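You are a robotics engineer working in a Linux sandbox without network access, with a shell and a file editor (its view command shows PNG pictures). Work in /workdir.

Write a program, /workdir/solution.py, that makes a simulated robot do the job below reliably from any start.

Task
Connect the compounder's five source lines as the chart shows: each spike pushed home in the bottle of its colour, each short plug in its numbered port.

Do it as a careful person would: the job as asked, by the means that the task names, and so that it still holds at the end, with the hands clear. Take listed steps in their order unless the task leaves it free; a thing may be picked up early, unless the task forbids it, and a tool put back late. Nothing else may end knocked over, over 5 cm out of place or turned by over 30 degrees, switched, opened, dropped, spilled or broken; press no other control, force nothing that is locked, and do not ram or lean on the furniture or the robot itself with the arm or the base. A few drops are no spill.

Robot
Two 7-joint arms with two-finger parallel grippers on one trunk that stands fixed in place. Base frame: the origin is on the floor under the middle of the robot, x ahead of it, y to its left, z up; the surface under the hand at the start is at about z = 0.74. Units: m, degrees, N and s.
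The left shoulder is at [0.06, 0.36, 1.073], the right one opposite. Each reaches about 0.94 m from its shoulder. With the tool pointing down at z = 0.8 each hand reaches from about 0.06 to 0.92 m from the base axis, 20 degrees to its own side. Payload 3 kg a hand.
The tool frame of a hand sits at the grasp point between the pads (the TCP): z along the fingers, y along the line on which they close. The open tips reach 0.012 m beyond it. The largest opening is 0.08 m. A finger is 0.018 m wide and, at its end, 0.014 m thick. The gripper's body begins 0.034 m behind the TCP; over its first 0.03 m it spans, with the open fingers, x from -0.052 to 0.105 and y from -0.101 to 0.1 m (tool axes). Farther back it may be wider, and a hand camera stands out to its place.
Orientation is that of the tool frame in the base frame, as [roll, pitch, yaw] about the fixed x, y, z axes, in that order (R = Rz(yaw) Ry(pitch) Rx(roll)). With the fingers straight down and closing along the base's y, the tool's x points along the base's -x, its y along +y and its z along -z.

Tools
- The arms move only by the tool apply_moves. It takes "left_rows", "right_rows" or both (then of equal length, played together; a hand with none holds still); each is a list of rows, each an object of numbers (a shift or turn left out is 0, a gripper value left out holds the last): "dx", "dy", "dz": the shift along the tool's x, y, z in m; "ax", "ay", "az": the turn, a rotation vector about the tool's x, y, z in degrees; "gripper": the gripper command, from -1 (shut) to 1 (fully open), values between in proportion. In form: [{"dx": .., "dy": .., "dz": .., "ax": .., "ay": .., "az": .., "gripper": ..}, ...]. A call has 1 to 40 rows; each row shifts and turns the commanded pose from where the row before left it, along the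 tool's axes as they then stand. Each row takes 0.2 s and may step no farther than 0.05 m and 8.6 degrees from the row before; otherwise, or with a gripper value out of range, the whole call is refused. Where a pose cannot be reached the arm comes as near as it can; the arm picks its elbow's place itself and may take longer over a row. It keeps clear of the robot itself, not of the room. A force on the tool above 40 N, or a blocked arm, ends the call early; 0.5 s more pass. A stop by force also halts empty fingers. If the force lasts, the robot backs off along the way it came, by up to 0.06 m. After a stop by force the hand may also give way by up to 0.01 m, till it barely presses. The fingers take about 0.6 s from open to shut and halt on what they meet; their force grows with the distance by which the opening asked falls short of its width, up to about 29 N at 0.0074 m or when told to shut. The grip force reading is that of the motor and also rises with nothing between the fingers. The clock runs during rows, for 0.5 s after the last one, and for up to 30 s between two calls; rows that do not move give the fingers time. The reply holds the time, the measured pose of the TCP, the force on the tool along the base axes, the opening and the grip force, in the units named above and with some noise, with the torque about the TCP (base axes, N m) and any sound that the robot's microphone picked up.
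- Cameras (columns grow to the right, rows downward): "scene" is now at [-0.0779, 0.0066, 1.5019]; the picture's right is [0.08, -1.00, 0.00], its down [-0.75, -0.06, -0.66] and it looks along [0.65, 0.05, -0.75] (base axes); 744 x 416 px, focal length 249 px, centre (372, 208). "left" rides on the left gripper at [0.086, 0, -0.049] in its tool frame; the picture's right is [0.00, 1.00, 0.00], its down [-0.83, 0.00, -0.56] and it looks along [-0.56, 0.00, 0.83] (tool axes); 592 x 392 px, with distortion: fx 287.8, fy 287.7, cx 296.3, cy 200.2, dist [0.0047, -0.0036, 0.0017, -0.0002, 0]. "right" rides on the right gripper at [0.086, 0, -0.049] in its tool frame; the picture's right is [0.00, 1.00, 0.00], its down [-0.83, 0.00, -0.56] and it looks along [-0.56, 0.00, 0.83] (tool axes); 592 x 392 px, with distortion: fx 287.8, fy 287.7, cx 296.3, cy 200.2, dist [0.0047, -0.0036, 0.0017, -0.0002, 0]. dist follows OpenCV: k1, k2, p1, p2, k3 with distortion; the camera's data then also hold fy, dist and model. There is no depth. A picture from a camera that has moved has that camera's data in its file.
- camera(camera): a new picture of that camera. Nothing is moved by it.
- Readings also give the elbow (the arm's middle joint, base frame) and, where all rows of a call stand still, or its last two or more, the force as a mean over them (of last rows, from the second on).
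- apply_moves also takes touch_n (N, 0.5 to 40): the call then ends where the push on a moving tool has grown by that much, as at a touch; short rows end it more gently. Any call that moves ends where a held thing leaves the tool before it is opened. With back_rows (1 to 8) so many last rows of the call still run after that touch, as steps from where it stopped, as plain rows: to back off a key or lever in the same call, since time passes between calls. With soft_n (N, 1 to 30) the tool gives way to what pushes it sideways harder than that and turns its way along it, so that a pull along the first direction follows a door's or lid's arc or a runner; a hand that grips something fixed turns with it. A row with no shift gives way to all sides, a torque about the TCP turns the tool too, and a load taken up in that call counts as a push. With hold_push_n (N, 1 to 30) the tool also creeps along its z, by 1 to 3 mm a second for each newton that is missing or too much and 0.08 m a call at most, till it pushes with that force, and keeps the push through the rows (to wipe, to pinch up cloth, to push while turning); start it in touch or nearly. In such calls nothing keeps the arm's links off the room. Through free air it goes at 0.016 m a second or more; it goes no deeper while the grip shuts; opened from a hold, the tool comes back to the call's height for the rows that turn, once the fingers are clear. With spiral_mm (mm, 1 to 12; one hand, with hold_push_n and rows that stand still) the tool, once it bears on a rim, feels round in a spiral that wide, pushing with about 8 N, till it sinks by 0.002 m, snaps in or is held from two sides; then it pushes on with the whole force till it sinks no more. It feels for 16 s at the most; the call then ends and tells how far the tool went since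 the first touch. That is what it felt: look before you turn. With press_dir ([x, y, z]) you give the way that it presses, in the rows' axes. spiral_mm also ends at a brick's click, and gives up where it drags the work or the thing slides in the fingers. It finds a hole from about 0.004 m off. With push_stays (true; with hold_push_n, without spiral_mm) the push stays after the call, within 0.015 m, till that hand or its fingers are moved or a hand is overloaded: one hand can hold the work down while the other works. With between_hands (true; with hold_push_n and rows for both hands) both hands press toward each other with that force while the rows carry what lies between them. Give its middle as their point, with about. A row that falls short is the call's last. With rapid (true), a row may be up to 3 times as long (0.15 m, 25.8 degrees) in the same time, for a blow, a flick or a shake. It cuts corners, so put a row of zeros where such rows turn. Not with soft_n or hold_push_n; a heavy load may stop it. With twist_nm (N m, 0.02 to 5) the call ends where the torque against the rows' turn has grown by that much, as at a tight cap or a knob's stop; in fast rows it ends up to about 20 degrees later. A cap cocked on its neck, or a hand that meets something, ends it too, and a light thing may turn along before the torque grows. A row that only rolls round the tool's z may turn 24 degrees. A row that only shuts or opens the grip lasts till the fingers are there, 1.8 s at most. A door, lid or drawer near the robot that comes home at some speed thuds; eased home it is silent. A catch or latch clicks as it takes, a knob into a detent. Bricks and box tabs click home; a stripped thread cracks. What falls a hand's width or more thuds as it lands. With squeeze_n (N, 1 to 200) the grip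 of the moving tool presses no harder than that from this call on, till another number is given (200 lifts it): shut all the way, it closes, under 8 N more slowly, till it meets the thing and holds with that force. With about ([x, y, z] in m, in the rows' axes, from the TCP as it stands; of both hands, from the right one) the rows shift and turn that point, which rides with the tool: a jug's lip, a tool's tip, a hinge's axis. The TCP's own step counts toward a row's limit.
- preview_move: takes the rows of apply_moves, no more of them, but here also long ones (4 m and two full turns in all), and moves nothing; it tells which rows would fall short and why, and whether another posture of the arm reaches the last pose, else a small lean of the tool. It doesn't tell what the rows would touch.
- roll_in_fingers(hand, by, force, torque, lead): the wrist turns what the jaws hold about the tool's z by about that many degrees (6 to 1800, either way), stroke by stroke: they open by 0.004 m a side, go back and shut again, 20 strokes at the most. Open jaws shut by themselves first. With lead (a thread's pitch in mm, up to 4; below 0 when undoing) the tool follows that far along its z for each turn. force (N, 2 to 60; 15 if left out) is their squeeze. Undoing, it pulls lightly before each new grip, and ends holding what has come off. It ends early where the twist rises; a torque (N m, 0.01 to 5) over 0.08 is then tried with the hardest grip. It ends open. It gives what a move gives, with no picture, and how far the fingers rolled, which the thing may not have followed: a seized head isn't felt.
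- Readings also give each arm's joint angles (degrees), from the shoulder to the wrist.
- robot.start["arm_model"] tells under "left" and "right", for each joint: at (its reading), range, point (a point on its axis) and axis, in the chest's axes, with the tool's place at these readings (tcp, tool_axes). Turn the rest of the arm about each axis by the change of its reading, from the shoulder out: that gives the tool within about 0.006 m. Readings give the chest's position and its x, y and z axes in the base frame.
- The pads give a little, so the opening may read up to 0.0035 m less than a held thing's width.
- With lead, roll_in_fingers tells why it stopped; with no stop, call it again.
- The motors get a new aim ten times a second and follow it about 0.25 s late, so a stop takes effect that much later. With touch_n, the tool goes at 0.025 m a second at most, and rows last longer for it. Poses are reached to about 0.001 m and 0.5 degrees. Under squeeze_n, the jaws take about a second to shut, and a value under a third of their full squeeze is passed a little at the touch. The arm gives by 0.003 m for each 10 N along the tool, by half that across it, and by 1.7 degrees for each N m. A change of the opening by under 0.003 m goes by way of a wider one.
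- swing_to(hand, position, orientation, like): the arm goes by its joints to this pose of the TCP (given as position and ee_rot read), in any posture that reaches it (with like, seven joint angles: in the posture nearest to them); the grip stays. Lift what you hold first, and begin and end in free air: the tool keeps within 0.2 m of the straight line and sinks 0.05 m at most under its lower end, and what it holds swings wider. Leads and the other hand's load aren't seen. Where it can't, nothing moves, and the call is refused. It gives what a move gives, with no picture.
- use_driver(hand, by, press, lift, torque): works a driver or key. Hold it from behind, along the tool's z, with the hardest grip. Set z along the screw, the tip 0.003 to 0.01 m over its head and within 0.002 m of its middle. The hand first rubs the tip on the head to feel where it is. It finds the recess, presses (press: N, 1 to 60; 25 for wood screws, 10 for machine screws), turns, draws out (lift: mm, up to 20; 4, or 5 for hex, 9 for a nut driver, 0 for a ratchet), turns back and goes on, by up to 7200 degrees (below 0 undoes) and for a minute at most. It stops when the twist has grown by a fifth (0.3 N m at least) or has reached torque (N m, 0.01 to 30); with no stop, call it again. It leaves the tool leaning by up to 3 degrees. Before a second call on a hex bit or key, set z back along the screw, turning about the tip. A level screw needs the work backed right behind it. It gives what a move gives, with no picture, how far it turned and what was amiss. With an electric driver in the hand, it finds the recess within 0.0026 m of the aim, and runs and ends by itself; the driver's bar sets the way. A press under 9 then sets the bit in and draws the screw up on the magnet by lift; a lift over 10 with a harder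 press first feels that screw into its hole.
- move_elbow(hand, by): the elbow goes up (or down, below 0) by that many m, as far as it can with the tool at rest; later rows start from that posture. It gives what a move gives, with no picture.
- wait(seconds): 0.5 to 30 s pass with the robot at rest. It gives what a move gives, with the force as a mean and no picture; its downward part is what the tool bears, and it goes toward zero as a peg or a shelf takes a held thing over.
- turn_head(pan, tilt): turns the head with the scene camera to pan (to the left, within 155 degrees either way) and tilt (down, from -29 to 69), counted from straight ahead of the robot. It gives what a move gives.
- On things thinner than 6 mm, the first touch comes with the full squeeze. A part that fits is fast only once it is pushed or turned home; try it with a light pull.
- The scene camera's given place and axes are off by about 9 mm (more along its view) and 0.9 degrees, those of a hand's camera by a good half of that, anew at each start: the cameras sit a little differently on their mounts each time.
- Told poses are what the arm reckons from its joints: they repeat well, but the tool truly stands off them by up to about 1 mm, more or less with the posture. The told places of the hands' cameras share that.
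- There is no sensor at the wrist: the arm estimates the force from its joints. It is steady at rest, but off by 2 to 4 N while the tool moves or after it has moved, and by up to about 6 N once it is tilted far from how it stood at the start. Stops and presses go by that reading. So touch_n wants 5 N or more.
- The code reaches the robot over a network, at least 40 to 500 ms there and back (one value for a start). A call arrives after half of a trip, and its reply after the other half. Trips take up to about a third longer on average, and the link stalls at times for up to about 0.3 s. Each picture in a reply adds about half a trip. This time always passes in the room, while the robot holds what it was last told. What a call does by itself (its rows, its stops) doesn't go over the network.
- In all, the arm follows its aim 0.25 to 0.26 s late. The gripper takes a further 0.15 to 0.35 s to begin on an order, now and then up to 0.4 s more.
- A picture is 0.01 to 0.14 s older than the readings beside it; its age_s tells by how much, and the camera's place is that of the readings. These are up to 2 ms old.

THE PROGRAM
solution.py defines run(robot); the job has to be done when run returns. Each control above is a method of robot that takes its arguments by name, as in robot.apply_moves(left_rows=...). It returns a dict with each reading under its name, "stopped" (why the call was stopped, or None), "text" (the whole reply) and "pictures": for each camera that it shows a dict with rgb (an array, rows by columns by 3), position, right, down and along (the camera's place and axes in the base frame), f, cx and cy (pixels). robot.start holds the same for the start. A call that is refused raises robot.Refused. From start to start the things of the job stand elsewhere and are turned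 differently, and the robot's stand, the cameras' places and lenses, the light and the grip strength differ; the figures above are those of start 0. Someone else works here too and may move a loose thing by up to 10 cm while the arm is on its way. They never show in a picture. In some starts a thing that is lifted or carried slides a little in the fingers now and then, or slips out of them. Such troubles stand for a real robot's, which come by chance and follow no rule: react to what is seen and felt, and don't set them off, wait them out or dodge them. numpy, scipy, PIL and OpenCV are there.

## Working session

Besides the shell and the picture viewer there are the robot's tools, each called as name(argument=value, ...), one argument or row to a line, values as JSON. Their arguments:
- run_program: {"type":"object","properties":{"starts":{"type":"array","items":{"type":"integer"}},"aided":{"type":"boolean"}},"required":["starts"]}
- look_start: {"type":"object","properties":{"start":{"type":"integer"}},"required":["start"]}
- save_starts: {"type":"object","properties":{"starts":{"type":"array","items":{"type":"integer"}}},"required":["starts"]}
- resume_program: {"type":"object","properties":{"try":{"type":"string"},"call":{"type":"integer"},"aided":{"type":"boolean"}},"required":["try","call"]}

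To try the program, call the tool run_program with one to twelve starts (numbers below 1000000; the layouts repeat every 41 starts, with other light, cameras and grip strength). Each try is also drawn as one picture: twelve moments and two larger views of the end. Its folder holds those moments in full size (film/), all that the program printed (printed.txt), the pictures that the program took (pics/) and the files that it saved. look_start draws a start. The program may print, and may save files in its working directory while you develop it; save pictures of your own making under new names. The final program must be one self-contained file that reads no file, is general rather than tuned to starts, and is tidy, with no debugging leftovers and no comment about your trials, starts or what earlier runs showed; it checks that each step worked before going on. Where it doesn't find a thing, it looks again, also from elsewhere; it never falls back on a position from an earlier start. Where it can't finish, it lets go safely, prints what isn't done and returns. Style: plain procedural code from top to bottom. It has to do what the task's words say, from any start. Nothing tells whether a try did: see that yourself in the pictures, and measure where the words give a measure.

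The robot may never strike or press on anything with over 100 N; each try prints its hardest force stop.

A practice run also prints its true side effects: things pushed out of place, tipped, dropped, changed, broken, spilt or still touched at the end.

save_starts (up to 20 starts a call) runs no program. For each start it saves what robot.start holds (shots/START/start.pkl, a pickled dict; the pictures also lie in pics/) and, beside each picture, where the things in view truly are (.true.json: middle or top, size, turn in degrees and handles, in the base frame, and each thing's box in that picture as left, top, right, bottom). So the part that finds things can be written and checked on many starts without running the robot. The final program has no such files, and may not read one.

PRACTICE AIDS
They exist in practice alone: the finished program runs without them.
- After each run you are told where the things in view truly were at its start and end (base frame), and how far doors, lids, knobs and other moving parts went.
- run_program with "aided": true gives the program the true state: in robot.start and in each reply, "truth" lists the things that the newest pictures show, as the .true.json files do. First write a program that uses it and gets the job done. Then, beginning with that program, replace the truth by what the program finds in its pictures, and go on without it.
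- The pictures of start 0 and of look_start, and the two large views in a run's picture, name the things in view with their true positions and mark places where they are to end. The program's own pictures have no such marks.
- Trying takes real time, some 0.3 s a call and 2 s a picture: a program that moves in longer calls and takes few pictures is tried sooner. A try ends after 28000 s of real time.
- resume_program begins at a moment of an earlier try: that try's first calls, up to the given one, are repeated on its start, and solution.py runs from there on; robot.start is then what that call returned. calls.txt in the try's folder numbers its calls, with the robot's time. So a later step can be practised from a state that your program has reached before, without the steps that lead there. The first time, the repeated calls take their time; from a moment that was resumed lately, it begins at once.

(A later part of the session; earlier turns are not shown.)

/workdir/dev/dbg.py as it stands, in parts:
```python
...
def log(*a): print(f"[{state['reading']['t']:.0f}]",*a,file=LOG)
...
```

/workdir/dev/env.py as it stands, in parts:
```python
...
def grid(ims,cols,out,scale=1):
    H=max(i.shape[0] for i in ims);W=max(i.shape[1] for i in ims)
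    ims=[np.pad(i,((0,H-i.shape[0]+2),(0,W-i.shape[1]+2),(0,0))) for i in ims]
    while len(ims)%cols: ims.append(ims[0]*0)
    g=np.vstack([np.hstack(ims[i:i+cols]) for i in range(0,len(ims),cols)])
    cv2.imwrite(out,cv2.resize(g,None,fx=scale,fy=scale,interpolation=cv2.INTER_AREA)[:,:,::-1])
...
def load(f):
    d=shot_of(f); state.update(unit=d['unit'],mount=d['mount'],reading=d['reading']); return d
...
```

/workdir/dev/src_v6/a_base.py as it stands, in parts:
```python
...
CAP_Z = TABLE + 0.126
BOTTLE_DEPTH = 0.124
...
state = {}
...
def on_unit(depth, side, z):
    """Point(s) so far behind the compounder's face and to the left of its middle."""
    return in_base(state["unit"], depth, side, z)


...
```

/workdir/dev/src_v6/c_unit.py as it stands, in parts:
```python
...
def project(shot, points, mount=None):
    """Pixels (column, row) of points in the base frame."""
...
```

```bash
cd /workdir; ls runs | tail -30; ls runs/037_start22 | grep -v -e pkl -e '^m' ; ls runs/037_start22/film; cat runs/037_start22/log.txt | grep -v shot | head -120
```

```text
033_start53
033_start54
033_start55
033_start56
033_start57
033_start59
033_start60
034_start55
035_start11
035_start15
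036_start11
036_start15
036_start52
036_start56
037_start20
037_start21
037_start22
037_start23
037_start24
037_start25
037_start26
037_start27
037_start28
037_start29
037_start30
037_start93
039_start20
040_start20
041_start20
042_start26
calls.txt
film
film.png
log.txt
pics
printed.txt
solution.py
00_0s.png
01_33s.png
02_68s.png
03_124s.png
04_185s.png
05_266s.png
06_375s.png
07_517s.png
08_679s.png
09_838s.png
10_986s.png
11_1132s.png
[4]    elbow left [-14.  -4. -31. 118.  -2.  65. -14.] 1
[78] work_on blue plug
[78] shift_line blue plug
[89]    grasp right [ 0.791 -0.373] 315 0.022 
[103]    closed 0.0023 0.7533
[103]    cable_route -> (array([ 0.71  , -0.38  ,  1.1013]), array([ 0.4487, -0.38  ,  0.77  ]), np.float64(-90.0))
[127] work_on blue plug
[136]    grasp right [ 0.4441 -0.4225] -110 0.023 
[144]    closed 0.0135 0.7541
[144]    route [ 0.3628 -0.3207  1.22  ] 439.0 spike at [ 0.3591 -0.3404]
[164]    depth 7.5 [] 0.0135
[174]    pushed blue plug [-0.0015  0.0001 -0.0005] ['heard: snap'] 6
[184]    landed [ 0.006 -0.064] -32 NOT graspable
[184] work_on yellow plug
[184] shift_line yellow plug
[191]    elbow right [ 12.  -5. -55. 118.  -5.  66. -12.] 1
[203]    grasp left [0.796 0.349] 30 0.035 
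[214]    ! row 1 (left hand): the force on the tool passed its limit at 40 N (the readings are from a [] [0.7961 0.3493 0.753 ] [-1.5, -1.5, 0.2]
[217]    closed 0.0026 0.7535
[217]    cable_route -> (array([0.585 , 0.3887, 1.1598]), array([0.4251, 0.1117, 0.77  ]), np.float64(240.0))
[252] work_on yellow plug
[261]    grasp left [0.3602 0.0331] -140 0.023 
[270]    closed 0.0135 0.7535
[270]    route [0.3642 0.2984 1.22  ] 259.0 spike at [0.368  0.3181]
[286]    depth 5.2 [] 0.0132
[297]    pushed yellow plug [-0.002  -0.0001  0.    ] ['heard: snap'] 6
[307]    landed [-0.016 -0.042] 36 graspable
[307] work_on purple plug
[307] shift_line purple plug
[320]    elbow left [-29.   4.  42. 132.  -4.  44. -44.] 2
[326]    grasp left [0.565 0.243] 300 0.022 
[338]    closed 0.003 0.7538
[338]    cable_route -> (array([0.5417, 0.2902, 1.0663]), array([0.5024, 0.513 , 0.77  ]), np.float64(370.0))
[364] work_on purple plug
[371]    grasp left [0.5848 0.3294] -80 0.023 
[379]    closed 0.0135 0.7543
[379]    route [0.3447 0.1727 1.22  ] 289.0 spike at [0.3382 0.1916]
[396]    depth 8.2 [] 0.0135
[407]    pushed purple plug [-0.0015 -0.0002 -0.0003] ['heard: snap'] 6
[417]    landed [-0.027  0.001] -4 graspable
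[417] work_on green plug
[417] shift_line green plug
[431]    grasp right [ 0.5755 -0.2545] 105 0.022 
[443]    closed 0.0026 0.7533
[443]    cable_route -> (array([ 0.6094, -0.3766,  1.0665]), array([ 0.3966, -0.454 ,  0.77  ]), np.float64(110.0))
[467] work_on green plug
[471]    elbow right [-42.   9.  36. 127.  -7.  46. -23.] 2
[477]    grasp right [ 0.5992 -0.4291] 20 0.023 
[485]    closed 0.0135 0.7543
[485]    route [ 0.3369 -0.1066  1.22  ] 454.0 spike at [ 0.3384 -0.1265]
[503]    depth 9.2 [] 0.0132
[513]    pushed green plug [-0.0004  0.0003 -0.0002] ['heard: snap'] 6
[524]    landed ?
[524] work_on red plug
[524] shift_line red plug
[529]    elbow right [-19.  23.  33. 109. -16.  52. -54.] 2
[536]    grasp right [ 0.678  -0.2518] 90 0.022 
[548]    closed 0.0026 0.7533
[548]    cable_route -> (array([ 0.71  , -0.32  ,  1.0609]), array([ 0.4891, -0.32  ,  0.77  ]), np.float64(90.0))
[568] work_on red plug
[574]    grasp right [ 0.676  -0.3703] -4 0.023 
[583]    closed 0.0135 0.7531
[583]    route [ 0.6566 -0.2798  1.22  ] 484.0 spike at [ 0.6679 -0.2963]
[602]    depth 7.0 [] 0.0135
[614]    pushed red plug [-0.0006  0.0002 -0.0005] ['heard: snap'] 8
[624]    landed [ 0.003 -0.038] 1 graspable
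[624] work_on red spike
[632]    grasp right [ 0.6403 -0.324 ] -54 0.025 
[640]    closed 0.0155 0.7535
[645]    housing 0.96 [0.  0.7] 0.0
[655]    depth 4.2 [] 0.0155
[655]    pivot -1.5 []
[666]    pushed red spike [-0.0004  0.0001  0.0012] ['heard: snap'] 6
[666] leave_bottle right red
[696] work_on green spike
[709]    elbow left [ 14.  19.  49. 119. -18.  50. -25.] 2
[714]    grasp left [ 0.3436 -0.1457] -100 0.025 
[724]    closed 0.0155 0.7539
[729]    housing 0.95 [0. 0.] 0.0
[739]    depth 5.0 [] 0.0155
[739]    pivot -2.0 []
[752]    pushed green spike [ 0.0002 -0.0001  0.0002] ['heard: snap'] 8
[752] leave_bottle left green
[782] work_on purple spike
[798]    grasp right [0.3436 0.1704] 106 0.025 
[806]    closed 0.0155 0.7542
[812]    housing 0.84 [0. 0.] 0.0
[822]    depth 4.8 [] 0.0155
[822]    pivot -0.5 []
[834]    pushed purple spike [-0.0009 -0.0002 -0.0012] ['heard: snap'] 8
[834] leave_bottle right purple
[864] work_on yellow spike
[872]    grasp right [0.4079 0.2958] 116 0.025 
[881]    closed 0.0155 0.7532
[886]    housing 0.95 [0.  0.7] 0.0
[896]    depth 4.5 [] 0.0155
[896]    pivot -0.5 []
[907]    pushed yellow spike [-0.0004 -0.0001  0.0007] ['heard: snap'] 6
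[907] leave_bottle right yellow
[936] work_on blue spike
[936] shift_line blue spike
[951]    elbow left [ 41.  40.  34.  84. -24.  63. 110.] 2
[957]    grasp left [ 0.336 -0.294] 30 0.022 
[969]    closed 0.0026 0.754
[969]    cable_route -> (array([ 0.3523, -0.2864,  0.8954]), array([ 0.3948, -0.2508,  0.77  ]), np.float64(400.0))
[982] work_on blue spike
[986]   FAIL in work_on Setback the left hand fell short of its goal [ 0.3832 -0.2681  1.0338] [ 50.   63.8  34.2  25.8 -15.8 113.9  37.3] 0.0251
[986]   SETBACK in g ('blue', 'spike')
[986] tidy_up
[988] check_seats
[991]    housing 0.98 [0. 0.] 0.0
[991] survey_table
[1015] work_on blue spike
[1022]    elbow right [-14.  -3. -30. 118.  -2.  66. -14.] 1
[1032]    elbow left [ 39.  38.  35.  88. -24.  62. -75.] 2
[1038]    grasp left [ 0.3352 -0.2825] -154 0.025 
[1047]    closed 0.0155 0.7541
[1053]    housing 0.86 [ 0.8 -0.8] 0.0
[1053]    elbow left [ 79.  18. -37. 119.   4.  40.  45.] 3
[1068]    depth 6.0 [] 0.0155
```

View /workdir/runs/037_start22/film.png

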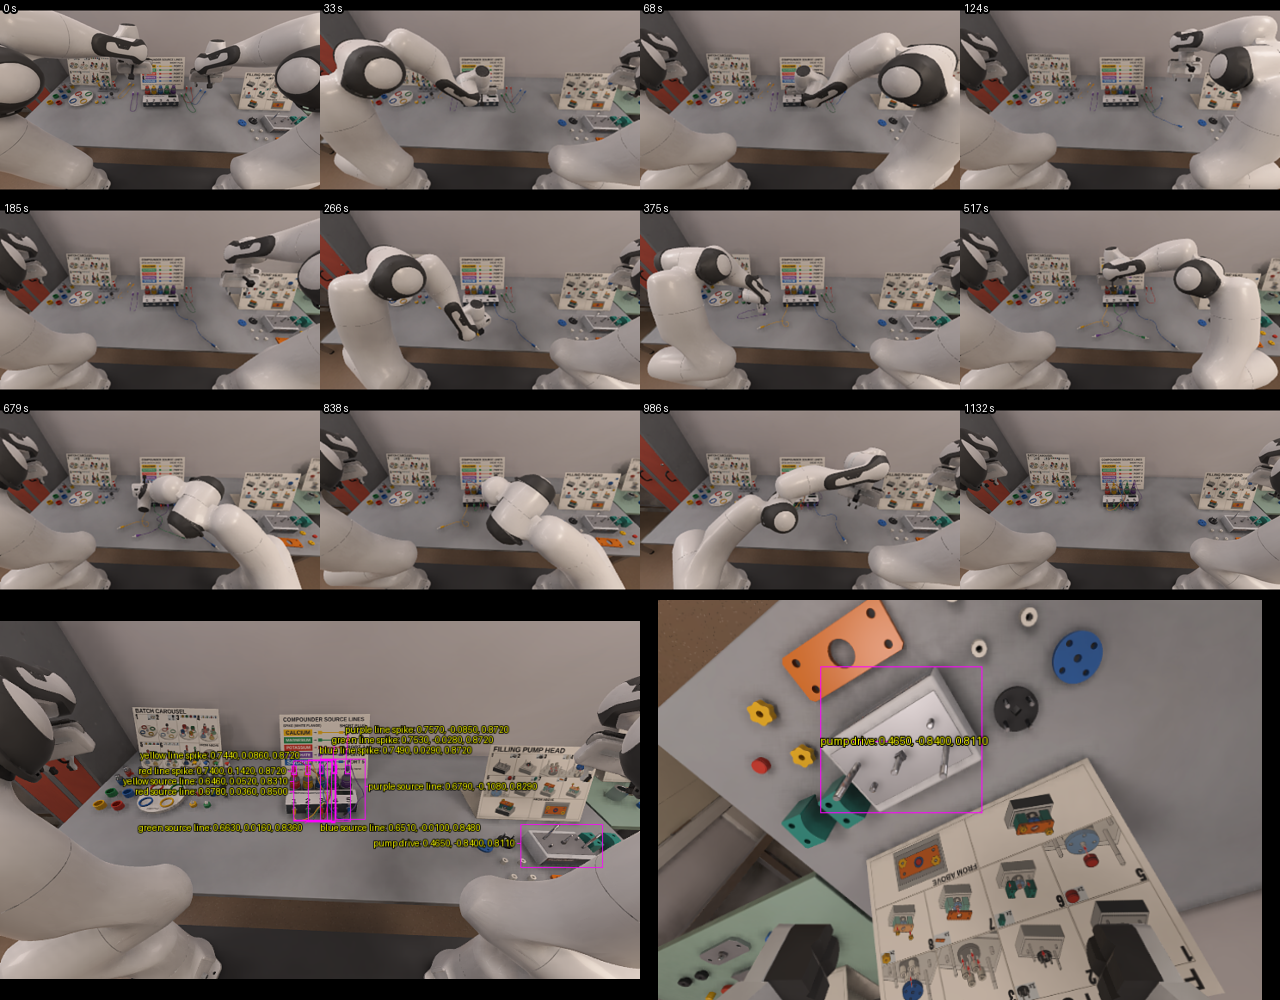

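```bash
cd /workdir; cat dev/z4.py dev/z1.py dev/sh.py dev/env.py dev/t4.py; cat runs/037_start22/printed.txt; sed -n 1,5p runs/037_start22/calls.txt
```

```text
exec(open('/workdir/dev/env.py').read())
import re
init(0); rows=[]
CH=['yellow','green','red','purple','blue']; BO=['red','yellow','blue','green','purple']
for r in sorted(sum([glob.glob(f'runs/{p}') for p in sys.argv[1:]],[])):
    L=open(r+'/log.txt').read().splitlines(); n=None
    for i,l in enumerate(L):
        m=re.search(r'shot (\d+) (\w+)',l)
        if m: n=int(m[1]); h=m[2]
        m=re.search(r'work_on (\w+)',l)
        if m: col=m[1]
        m=re.search(r'grasp (\w+) \[ *(\S+) +(\S+) *\] (\S+)',l)
        if m: g=(np.array([float(m[2]),float(m[3]),0.75]),float(m[4]))
        if ' pivot ' in l:
            im=np.ascontiguousarray(pickle.load(open(f'{r}/s{n:03d}.pkl','rb'))['shot']['rgb'])
            w=wrist_turn(h,g[0],g[1])+SIDE[h]*shoulder_bearing(h,g[0])
            off=SIDE[h]*(BO.index(col)-CH.index(col))
            if h=='right': im=np.ascontiguousarray(im[:,::-1])
            cv2.putText(im,f"{r.split('start')[1]}{col[0]}{h[0].upper()} {w:.0f} {off:+d}",(4,50),0,1.8,(255,255,0),5); rows.append((w,im))
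rows.sort(key=lambda x:x[0]); grid([r[1] for r in rows],8,'v/a.png',0.38)
exec(open('/workdir/dev/env.py').read())
import glob
ims=[]
for r in sys.argv[1:]:
    r,_,n=r.partition(':')
    f=sorted(glob.glob(f'runs/{r}/s*.pkl'))[-1] if not n else f'runs/{r}/s{int(n):03d}.pkl'
    d=pickle.load(open(f,'rb')); shot=d['shot']; state['mount']=d['mount']; state['unit']=d['unit']
    side,z=np.meshgrid(np.arange(0.15,-0.15,-0.00025),np.arange(CAP_Z+0.05,CAP_Z-0.03,-0.00025))
    im=cv2.remap(np.asarray(shot['rgb']),project(shot,on_unit(BOTTLE_DEPTH,side,z)).astype(np.float32),None,cv2.INTER_CUBIC)
    im=np.ascontiguousarray(im); cv2.putText(im,r,(4,16),0,0.6,(255,255,0),2); ims.append(im)
grid(ims,1,'v/a.png',1.0)
# sh.py run cols scale shots...   (mNN for a map)
exec(open('/workdir/dev/env.py').read())
r=sys.argv[1]; ims=[]
for a in sys.argv[4:]:
    if a[0]=='m': im=cv2.resize(cv2.imread(f'runs/{r}/m{int(a[1:]):03d}.png')[:,:,::-1],None,fx=0.66,fy=0.66,interpolation=cv2.INTER_AREA)
    else: im=np.ascontiguousarray(pickle.load(open(f'runs/{r}/s{int(a):03d}.pkl','rb'))['shot']['rgb'])
    im=np.ascontiguousarray(im); cv2.putText(im,a,(4,16),0,0.6,(255,255,0),2); ims.append(im)
grid(ims,int(sys.argv[2]),'v/a.png',float(sys.argv[3]))
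import glob,pickle,sys,time
exec(''.join(open(f).read() for f in sorted(glob.glob('/workdir/src/*.py'))))
np.set_printoptions(precision=4,suppress=True,linewidth=200)
class Rb: pass
def init(s=0):
    r=Rb(); r.start=pickle.load(open(f'/workdir/shots/{s}/start.pkl','rb')); begin(r); return r
def u8(im): return np.clip(im*125,0,255).astype(np.uint8)
def grid(ims,cols,out,scale=1):
    H=max(i.shape[0] for i in ims);W=max(i.shape[1] for i in ims)
    ims=[np.pad(i,((0,H-i.shape[0]+2),(0,W-i.shape[1]+2),(0,0))) for i in ims]
    while len(ims)%cols: ims.append(ims[0]*0)
    g=np.vstack([np.hstack(ims[i:i+cols]) for i in range(0,len(ims),cols)])
    cv2.imwrite(out,cv2.resize(g,None,fx=scale,fy=scale,interpolation=cv2.INTER_AREA)[:,:,::-1])
def shot_of(f):
    d=pickle.load(open(f,'rb')); d['shot']=balanced(d['shot']); return d
DEBUG=[]
def load(f):
    d=shot_of(f); state.update(unit=d['unit'],mount=d['mount'],reading=d['reading']); return d
COL=dict(red=(255,0,0),yellow=(255,220,0),green=(0,200,0),blue=(40,90,255),purple=(200,0,255))
def mapview():
    im=np.full(MAP_SHAPE+(3,),150,np.uint8); im[state['marked']]=120; im[state['room']==0]=40; im[~state['on_table']]=(110,80,60)
    for c in HUES: im[state['coloured'][c]]=np.array(COL[c])//2
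    px=lambda p:(int(round((p[1]-MAP_ORIGIN[1])/CELL)),int(round((p[0]-MAP_ORIGIN[0])/CELL)))
    for c,l in state['lines'].items():
        im[l['mask']]=COL[c]
    for c,l in state['lines'].items():
        for k,(p,h) in l['ends'].items(): cv2.line(im,px(p),px(p+0.04*toward(h)),(255,255,255) if k=='spike' else (0,0,0),2)
    return im
def survey_offline(s):
    fs=sorted(glob.glob(f'/workdir/runs/017_start{s}/s*.pkl')); new_map(); T={}
    for i in (7,6,14,13):
        d=load(fs[i]); absorb(d['shot']['camera'],d['shot']); T.update({t['name']:t for t in d['truth']})
    find_table_edge(); read_map(); return T
LAY=(0,1,2,4,5,6,9,10,16,17,18,19)
exec(open('dev/env.py').read())
ims=[]
px=lambda p:(int(round((p[1]-MAP_ORIGIN[1])/CELL)),int(round((p[0]-MAP_ORIGIN[0])/CELL)))
def paint(c,pts,ends):
    m=np.zeros(MAP_SHAPE,np.uint8); cv2.polylines(m,[np.array([px(p) for p in pts])],False,1,2); m=m>0
    P=state['cells'][m]; al,g=follow_cable(P)
    state['lines'][c]=dict(mask=m,points=P,along=al,gaps=g,thick=[],ends=ends)
for s in LAY:
    init(s); T=survey_offline(s); state['chart']=list(np.random.default_rng(s).permutation(list(HUES))); state['bottles']=['red','yellow','blue','green','purple']
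    plan_seating(); o=f'{s} '; im=mapview(); t0=time.time(); R=dict(state['reading']); state['reading']=R
    for h in HANDS: R[h+'_position']=[0.44,0.74*SIDE[h],1.1]; R[h+'_ee_rot']=[180,0,180]
    for n in range(5):
        c,_=next_end(); g=connector_grasp(c,'plug'); o+=f' | {c[0]}{state["chart"].index(c)+1} '
        if not g:
            g=cable_grasp(c)
            if not g: o+='NONE'; h='left' if state['lines'][c]['points'][0,1]>0 else 'right'
            else:
                h=g[0]; R[h+'_position']=g[1]; R[h+'_ee_rot']=[180,0,g[2]+180]; o+=f'pinch w{g[3]:.3f} '
                ov,fi,yw=cable_route(h,c,'plug'); cv2.arrowedLine(im,px(fi),px(ov),COL[c],1); o+=f'h{ov[2]-.8:.2f} '
                hs=[k for k in state["able"][c,"plug"] if can_grasp(k,ov,bearing(ov-fi))]; hs.sort(key=lambda k:-SIDE[k]*ov[1]); h=hs[0]
        else: h=g[0]
        state['lines'].pop(c); r,y=plug_route(h,c); p=r[0]-0.02*toward(y[0]); paint(c,np.vstack([p,r]),{'spike':(at_height(p,0.7475),y[0]+180)})
        state['seated'].add((c,'plug')); state['laid'][c]=n+1
        cv2.polylines(im,[np.array([px(q) for q in np.vstack([p,r])])],False,COL[c],2); cv2.circle(im,px(p),5,(255,255,255),-1); cv2.putText(im,str(n),px(p),0,0.6,(0,0,0),2)
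        o+=h[0]+(' ok' if connector_grasp(c,'spike') else ' BAD')
    print(o,f'{time.time()-t0:.1f}s'); ims.append(im[::-1,::-1][100:,100:800])
grid(ims,3,'v/a.png',0.76)
Setback: the left hand fell short of its goal.
1 4.2 s apply_moves
2 7.1 s swing_to
3 8.4 s apply_moves
4 12.6 s apply_moves
5 13.1 s camera
```

```bash
cd /workdir; python dev/z4.py '037*'; cat dev/e23.py dev/e24.py
```

```text
def run(robot):
    d=restore(robot,20,'/workdir/runs/037_start20/s057.pkl'); state['held']='spike'
    hand,colour='right','blue'
    spy(hand,(0.55,-0.1,0.92),-90.0,dist=0.55)
    def snap(): take(OTHER[hand]); take('scene')
    snap()
    yaw, angles, _ = state["level"][hand, colour]
    ahead, level = toward(yaw), level_tool(yaw)
    sw=robot.swing_to
    class P:
        Refused=robot.Refused
        def __getattr__(s,n): return getattr(robot,n)
        def swing_to(s,**k):
            r=robot.swing_to(**k); state['reading']=r; snap(); return r
    state['robot']=P()
    change_posture(hand, turning_point(colour), level, angles, stages=3)
    move(hand, cap_of(colour) - 0.12 * ahead + 0.08 * UP, level); snap()
    cap = cap_of(colour) - spike_tip_depth(hand, colour) * ahead
    move(hand, cap + 0.06 * UP, level); snap()
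    slide(hand, cap + (TIP["spike"] + 0.003) * UP, level, step=0.004, touch_n=10.0)
    push_home(hand, colour, "spike", cap + HOME["spike"] * UP); snap()
    position, orientation = pose(hand); depth=in_frame(state["unit"], position)[0]
    back = position - (depth - 0.073) * toward(bearing(orientation[:, 2]))
    slide(hand, back, step=0.015); slide(hand, at_height(back, HOUSING_Z + 0.15)); snap()
    position, level = pose(hand)
    for a,b in ((0,55),(55,0),(0,-30),(-30,-55)):
        o = level @ Rotation.from_rotvec(np.outer(np.linspace(a,b,11)[1:], UP), degrees=True).as_matrix()
        follow(hand, position + BOX_DROP * (o[:, :, 0] - level[:, 0]), o); snap()
def run(robot):
    d=restore(robot,20,'/workdir/runs/037_start20/s057.pkl'); state['held']='spike'
    hand,colour='right','blue'
    spy(hand,(0.6,-0.05,0.9),-90.0,tilt=0.0,dist=0.45)
    def snap(): take(OTHER[hand])
    yaw, angles, _ = state["level"][hand, colour]
    ahead, level = toward(yaw), level_tool(yaw)
    tp=at_height(turning_point(colour),1.03)
    move(hand,tp); snap()
    change_posture(hand, tp, level, inverse(hand,tp,level,angles)[0][0], stages=3); snap()
    move(hand, cap_of(colour) - 0.12 * ahead + 0.17 * UP, level); snap()
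    move(hand, cap_of(colour) - 0.06 * ahead + 0.14 * UP, level); snap()
    cap = cap_of(colour) - spike_tip_depth(hand, colour) * ahead
    move(hand, cap - 0.04*ahead + 0.05 * UP, level); snap(); take(hand)
    move(hand, cap + 0.05 * UP, level); snap()
    slide(hand, cap + (TIP["spike"] + 0.003) * UP, level, step=0.004, touch_n=10.0)
    push_home(hand, colour, "spike", cap + HOME["spike"] * UP); snap(); take(hand)
    position, orientation = pose(hand); depth=in_frame(state["unit"], position)[0]
    back = position - (depth - 0.073) * toward(bearing(orientation[:, 2]))
    slide(hand, back, step=0.015); slide(hand, at_height(back, HOUSING_Z + 0.15)); snap(); take(hand)
    position, level = pose(hand)
    for a,b in ((0,55),(55,0),(0,-55),(-55,0)):
        o = level @ Rotation.from_rotvec(np.outer(np.linspace(a,b,11)[1:], UP), degrees=True).as_matrix()
        follow(hand, position + BOX_DROP * (o[:, :, 0] - level[:, 0]), o); snap()
```

View /workdir/v/a.png

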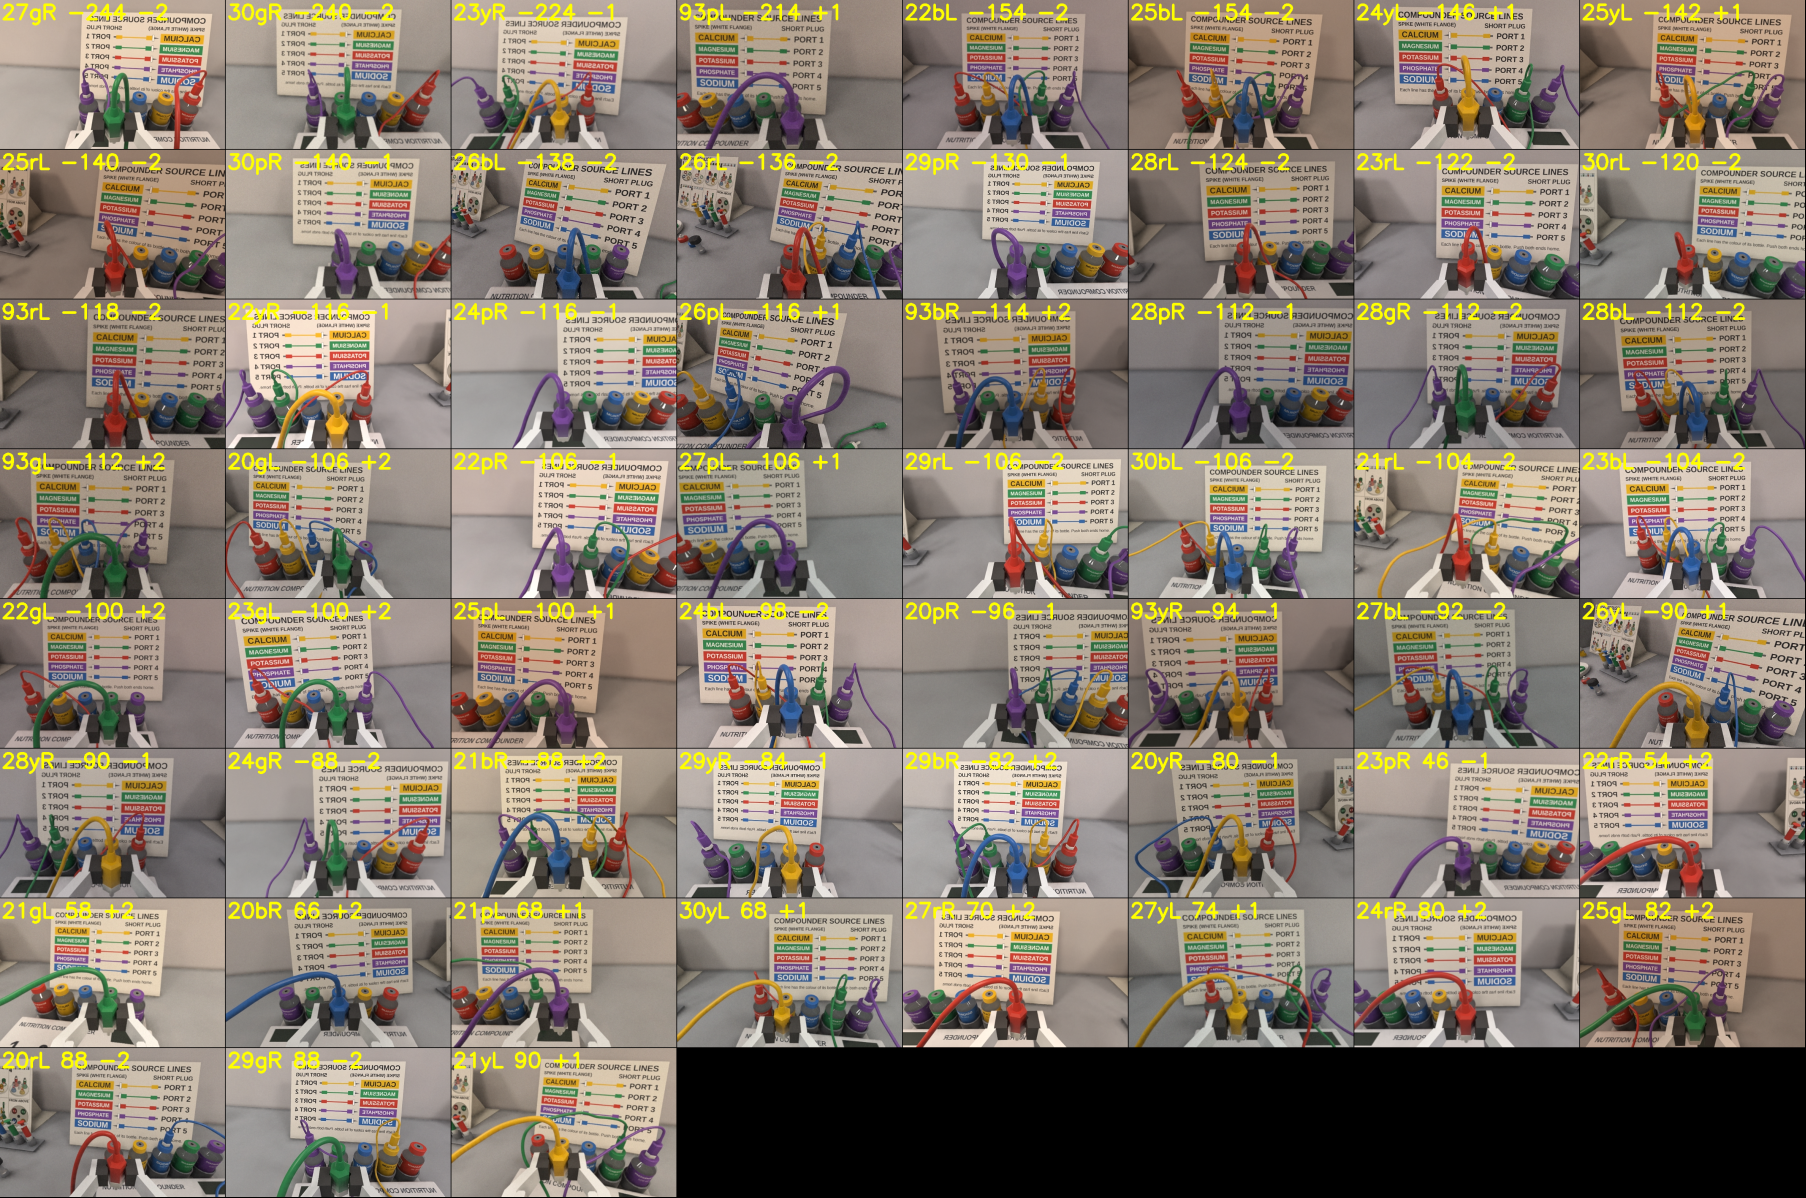

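```bash
cd /workdir; for s in 25 27 29; do echo == $s; grep -e pushed -e pop -e 'work_on.*spike' runs/037_start$s/log.txt | grep -v plug; done; grep -n -B12 -A3 pop runs/037_start25/log.txt | head -50; grep -h 'pushed.*spike' runs/037_start*/log.txt | awk '{print $5,$6}' | tr -d '[' | awk '{print $1}' | sort -n | tr '\n' ' '; python dev/z1.py 037_start29 037_start25 037_start27
```

```text
== 25
[592] work_on purple spike
[637]    pushed purple spike [-0.0006  0.0006 -0.    ] ['heard: snap'] 5
[663] work_on red spike
[701] work_on red spike
[742] work_on red spike
[769] work_on red spike
[792]    !  ['heard: pop'] [ 0.5302 -0.2245  0.8562] [0.6, 1.6, 0.0]
[888] work_on red spike
[955]    pushed red spike [-0.0006  0.0006  0.0011] ['heard: snap'] 23
[982] work_on green spike
[1020]    pushed green spike [-0.0059  0.0008  0.0034] ['heard: snap'] 11
[1047] work_on yellow spike
[1082]    pushed yellow spike [ 0.0011  0.0004 -0.0013] ['heard: snap'] 5
[1110] work_on blue spike
[1149]    pushed blue spike [ 0.0008  0.     -0.0001] ['heard: snap'] 5
== 27
[456] work_on red spike
[492]    pushed red spike [-0.0015 -0.0008 -0.0006] ['heard: snap'] 5
[519] work_on purple spike
[563]    pushed purple spike [ 0.0004 -0.0001 -0.0008] ['heard: snap'] 5
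[590] work_on green spike
[644]    pushed green spike [-0.0015 -0.0004  0.    ] ['heard: snap'] 5
[670] work_on yellow spike
[705] work_on yellow spike
[741]    pushed yellow spike [ 0.0004 -0.0002  0.0001] ['heard: snap'] 7
[768] work_on blue spike
[805]    pushed blue spike [0.0001 0.0002 0.0022] ['heard: snap'] 8
== 29
[588] work_on purple spike
[628]    pushed purple spike [ 0.0001 -0.0002  0.0011] ['heard: snap'] 6
[675] work_on yellow spike
[709]    pushed yellow spike [ 0.0013  0.0001 -0.0004] ['heard: snap'] 6
[747] work_on green spike
[781]    pushed green spike [-0.002  -0.0005  0.0022] ['heard: snap'] 6
[830] work_on red spike
[874]    pushed red spike [ 0.0007 -0.0003  0.0003] ['heard: snap'] 5
[902] work_on blue spike
[943]    pushed blue spike [ 0.001  -0.0003 -0.0014] ['heard: snap'] 6
157-[745]    shot 61 left
158-[745]    grasp left [0.3849 0.1087] 330 0.022 
159-[754]    closed 0.003 0.7533
160-[754]    cable_route -> (array([ 0.4706, -0.0434,  0.9072]), array([ 0.5337, -0.0204,  0.77  ]), np.float64(380.0))
161-[767]    shot 62 left
162-[769]    shot 63 left
163-[769] work_on red spike
164-[769] shift_line red spike
165-[779]    shot 64 left
166-[779]    grasp left [0.502  0.0151] 135 0.022 
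167-[788]    closed 0.0033 0.7534
168-[788]    cable_route -> (array([ 0.5306, -0.2234,  0.8564]), array([ 0.546 , -0.2178,  0.77  ]), np.float64(200.0))
169:[792]    !  ['heard: pop'] [ 0.5302 -0.2245  0.8562] [0.6, 1.6, 0.0]
170-[804]    elbow left [-12.  -3. -32. 118.  -2.  65. -14.] 1
171-[810]    shot 65 right
172-[820]    shot 66 left
-0.0059 -0.0053 -0.0037 -0.0023 -0.002 -0.0017 -0.0017 -0.0016 -0.0015 -0.0015 -0.0014 -0.0014 -0.0011 -0.001 -0.001 -0.001 -0.0009 -0.0009 -0.0008 -0.0008 -0.0008 -0.0007 -0.0007 -0.0006 -0.0006 -0.0005 -0.0005 -0.0004 -0.0004 -0.0004 -0.0004 -0.0004 -0.0002 -0.0002 -0.0001 -0. 0.0001 0.0001 0.0001 0.0002 0.0004 0.0004 0.0004 0.0005 0.0005 0.0006 0.0006 0.0007 0.0008 0.001 0.001 0.001 0.0011 0.0011 0.0012 0.0013 0.0013 0.0014 0.0017 
```

View /workdir/v/a.png

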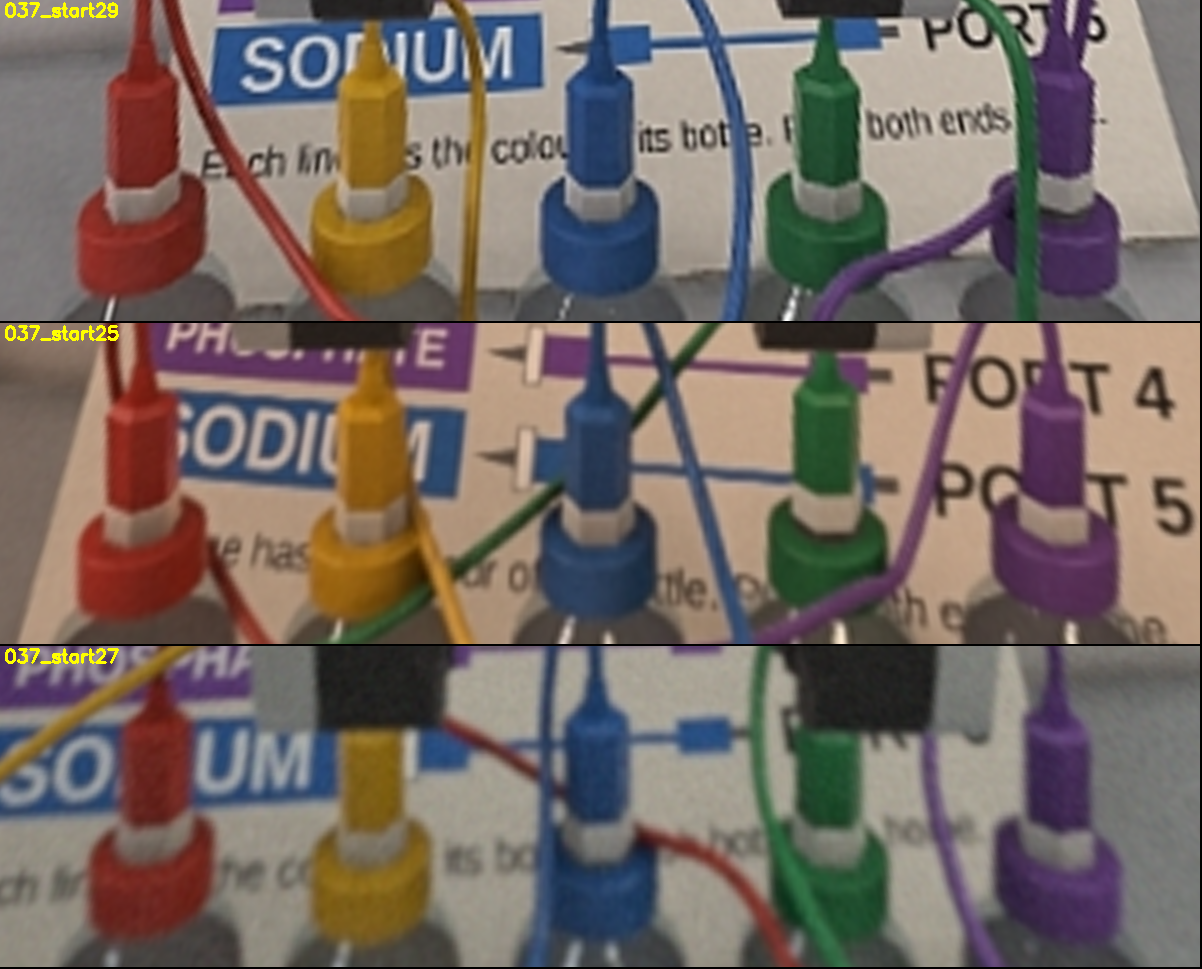

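```bash
cd /workdir; for r in runs/02[6-9]* runs/03[0-7]*; do [ -f $r/log.txt ] && echo $r $(grep -c 'pushed.*spike' $r/log.txt) $(grep -c pop $r/log.txt); done | awk '$2>=5' | tr '\n' ';'; cat > dev/z5.py <<'E'
exec(open('/workdir/dev/env.py').read())
import glob
ims=[]
for r in sorted(sum([glob.glob(f'runs/{p}') for p in sys.argv[1:]],[])):
    try:
        if sum('pushed' in l and 'spike' in l for l in open(r+'/log.txt'))<5: continue
    except: continue
    f=sorted(glob.glob(f'{r}/s*.pkl'))[-1]
    d=pickle.load(open(f,'rb')); shot=d['shot']; state['mount']=d['mount']; state['unit']=d['unit']
    side,z=np.meshgrid(np.arange(0.14,-0.14,-0.0004),np.arange(CAP_Z+0.04,CAP_Z-0.025,-0.0004))
    im=cv2.remap(np.asarray(shot['rgb']),project(shot,on_unit(BOTTLE_DEPTH,side,z)).astype(np.float32),None,cv2.INTER_CUBIC)
    im=np.ascontiguousarray(im); cv2.putText(im,r[5:],(4,16),0,0.6,(255,255,0),2); ims.append(im)
grid(ims,2 if len(ims)<16 else 3,'v/a.png',1.0 if len(ims)<16 else 0.9)
E
python dev/z5.py '02[6-9]*' '03[0-6]*'
```

```text
runs/026_start1 5 0;runs/026_start16 5 0;runs/026_start17 5 0;runs/026_start3 5 0;runs/027_start41 5 1;runs/027_start45 5 0;runs/027_start47 5 0;runs/027_start49 5 0;runs/027_start50 5 0;runs/027_start51 5 0;runs/027_start52 5 0;runs/033_start41 5 0;runs/033_start43 5 0;runs/033_start46 5 0;runs/033_start48 5 0;runs/033_start52 5 0;runs/033_start53 5 0;runs/033_start54 5 0;runs/033_start55 5 0;runs/033_start57 5 0;runs/033_start59 5 0;runs/033_start60 5 0;runs/037_start20 5 1;runs/037_start21 5 1;runs/037_start22 5 0;runs/037_start23 5 0;runs/037_start24 5 0;runs/037_start25 5 1;runs/037_start27 5 0;runs/037_start28 5 0;runs/037_start29 5 0;runs/037_start30 5 0;runs/037_start93 5 0;
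```

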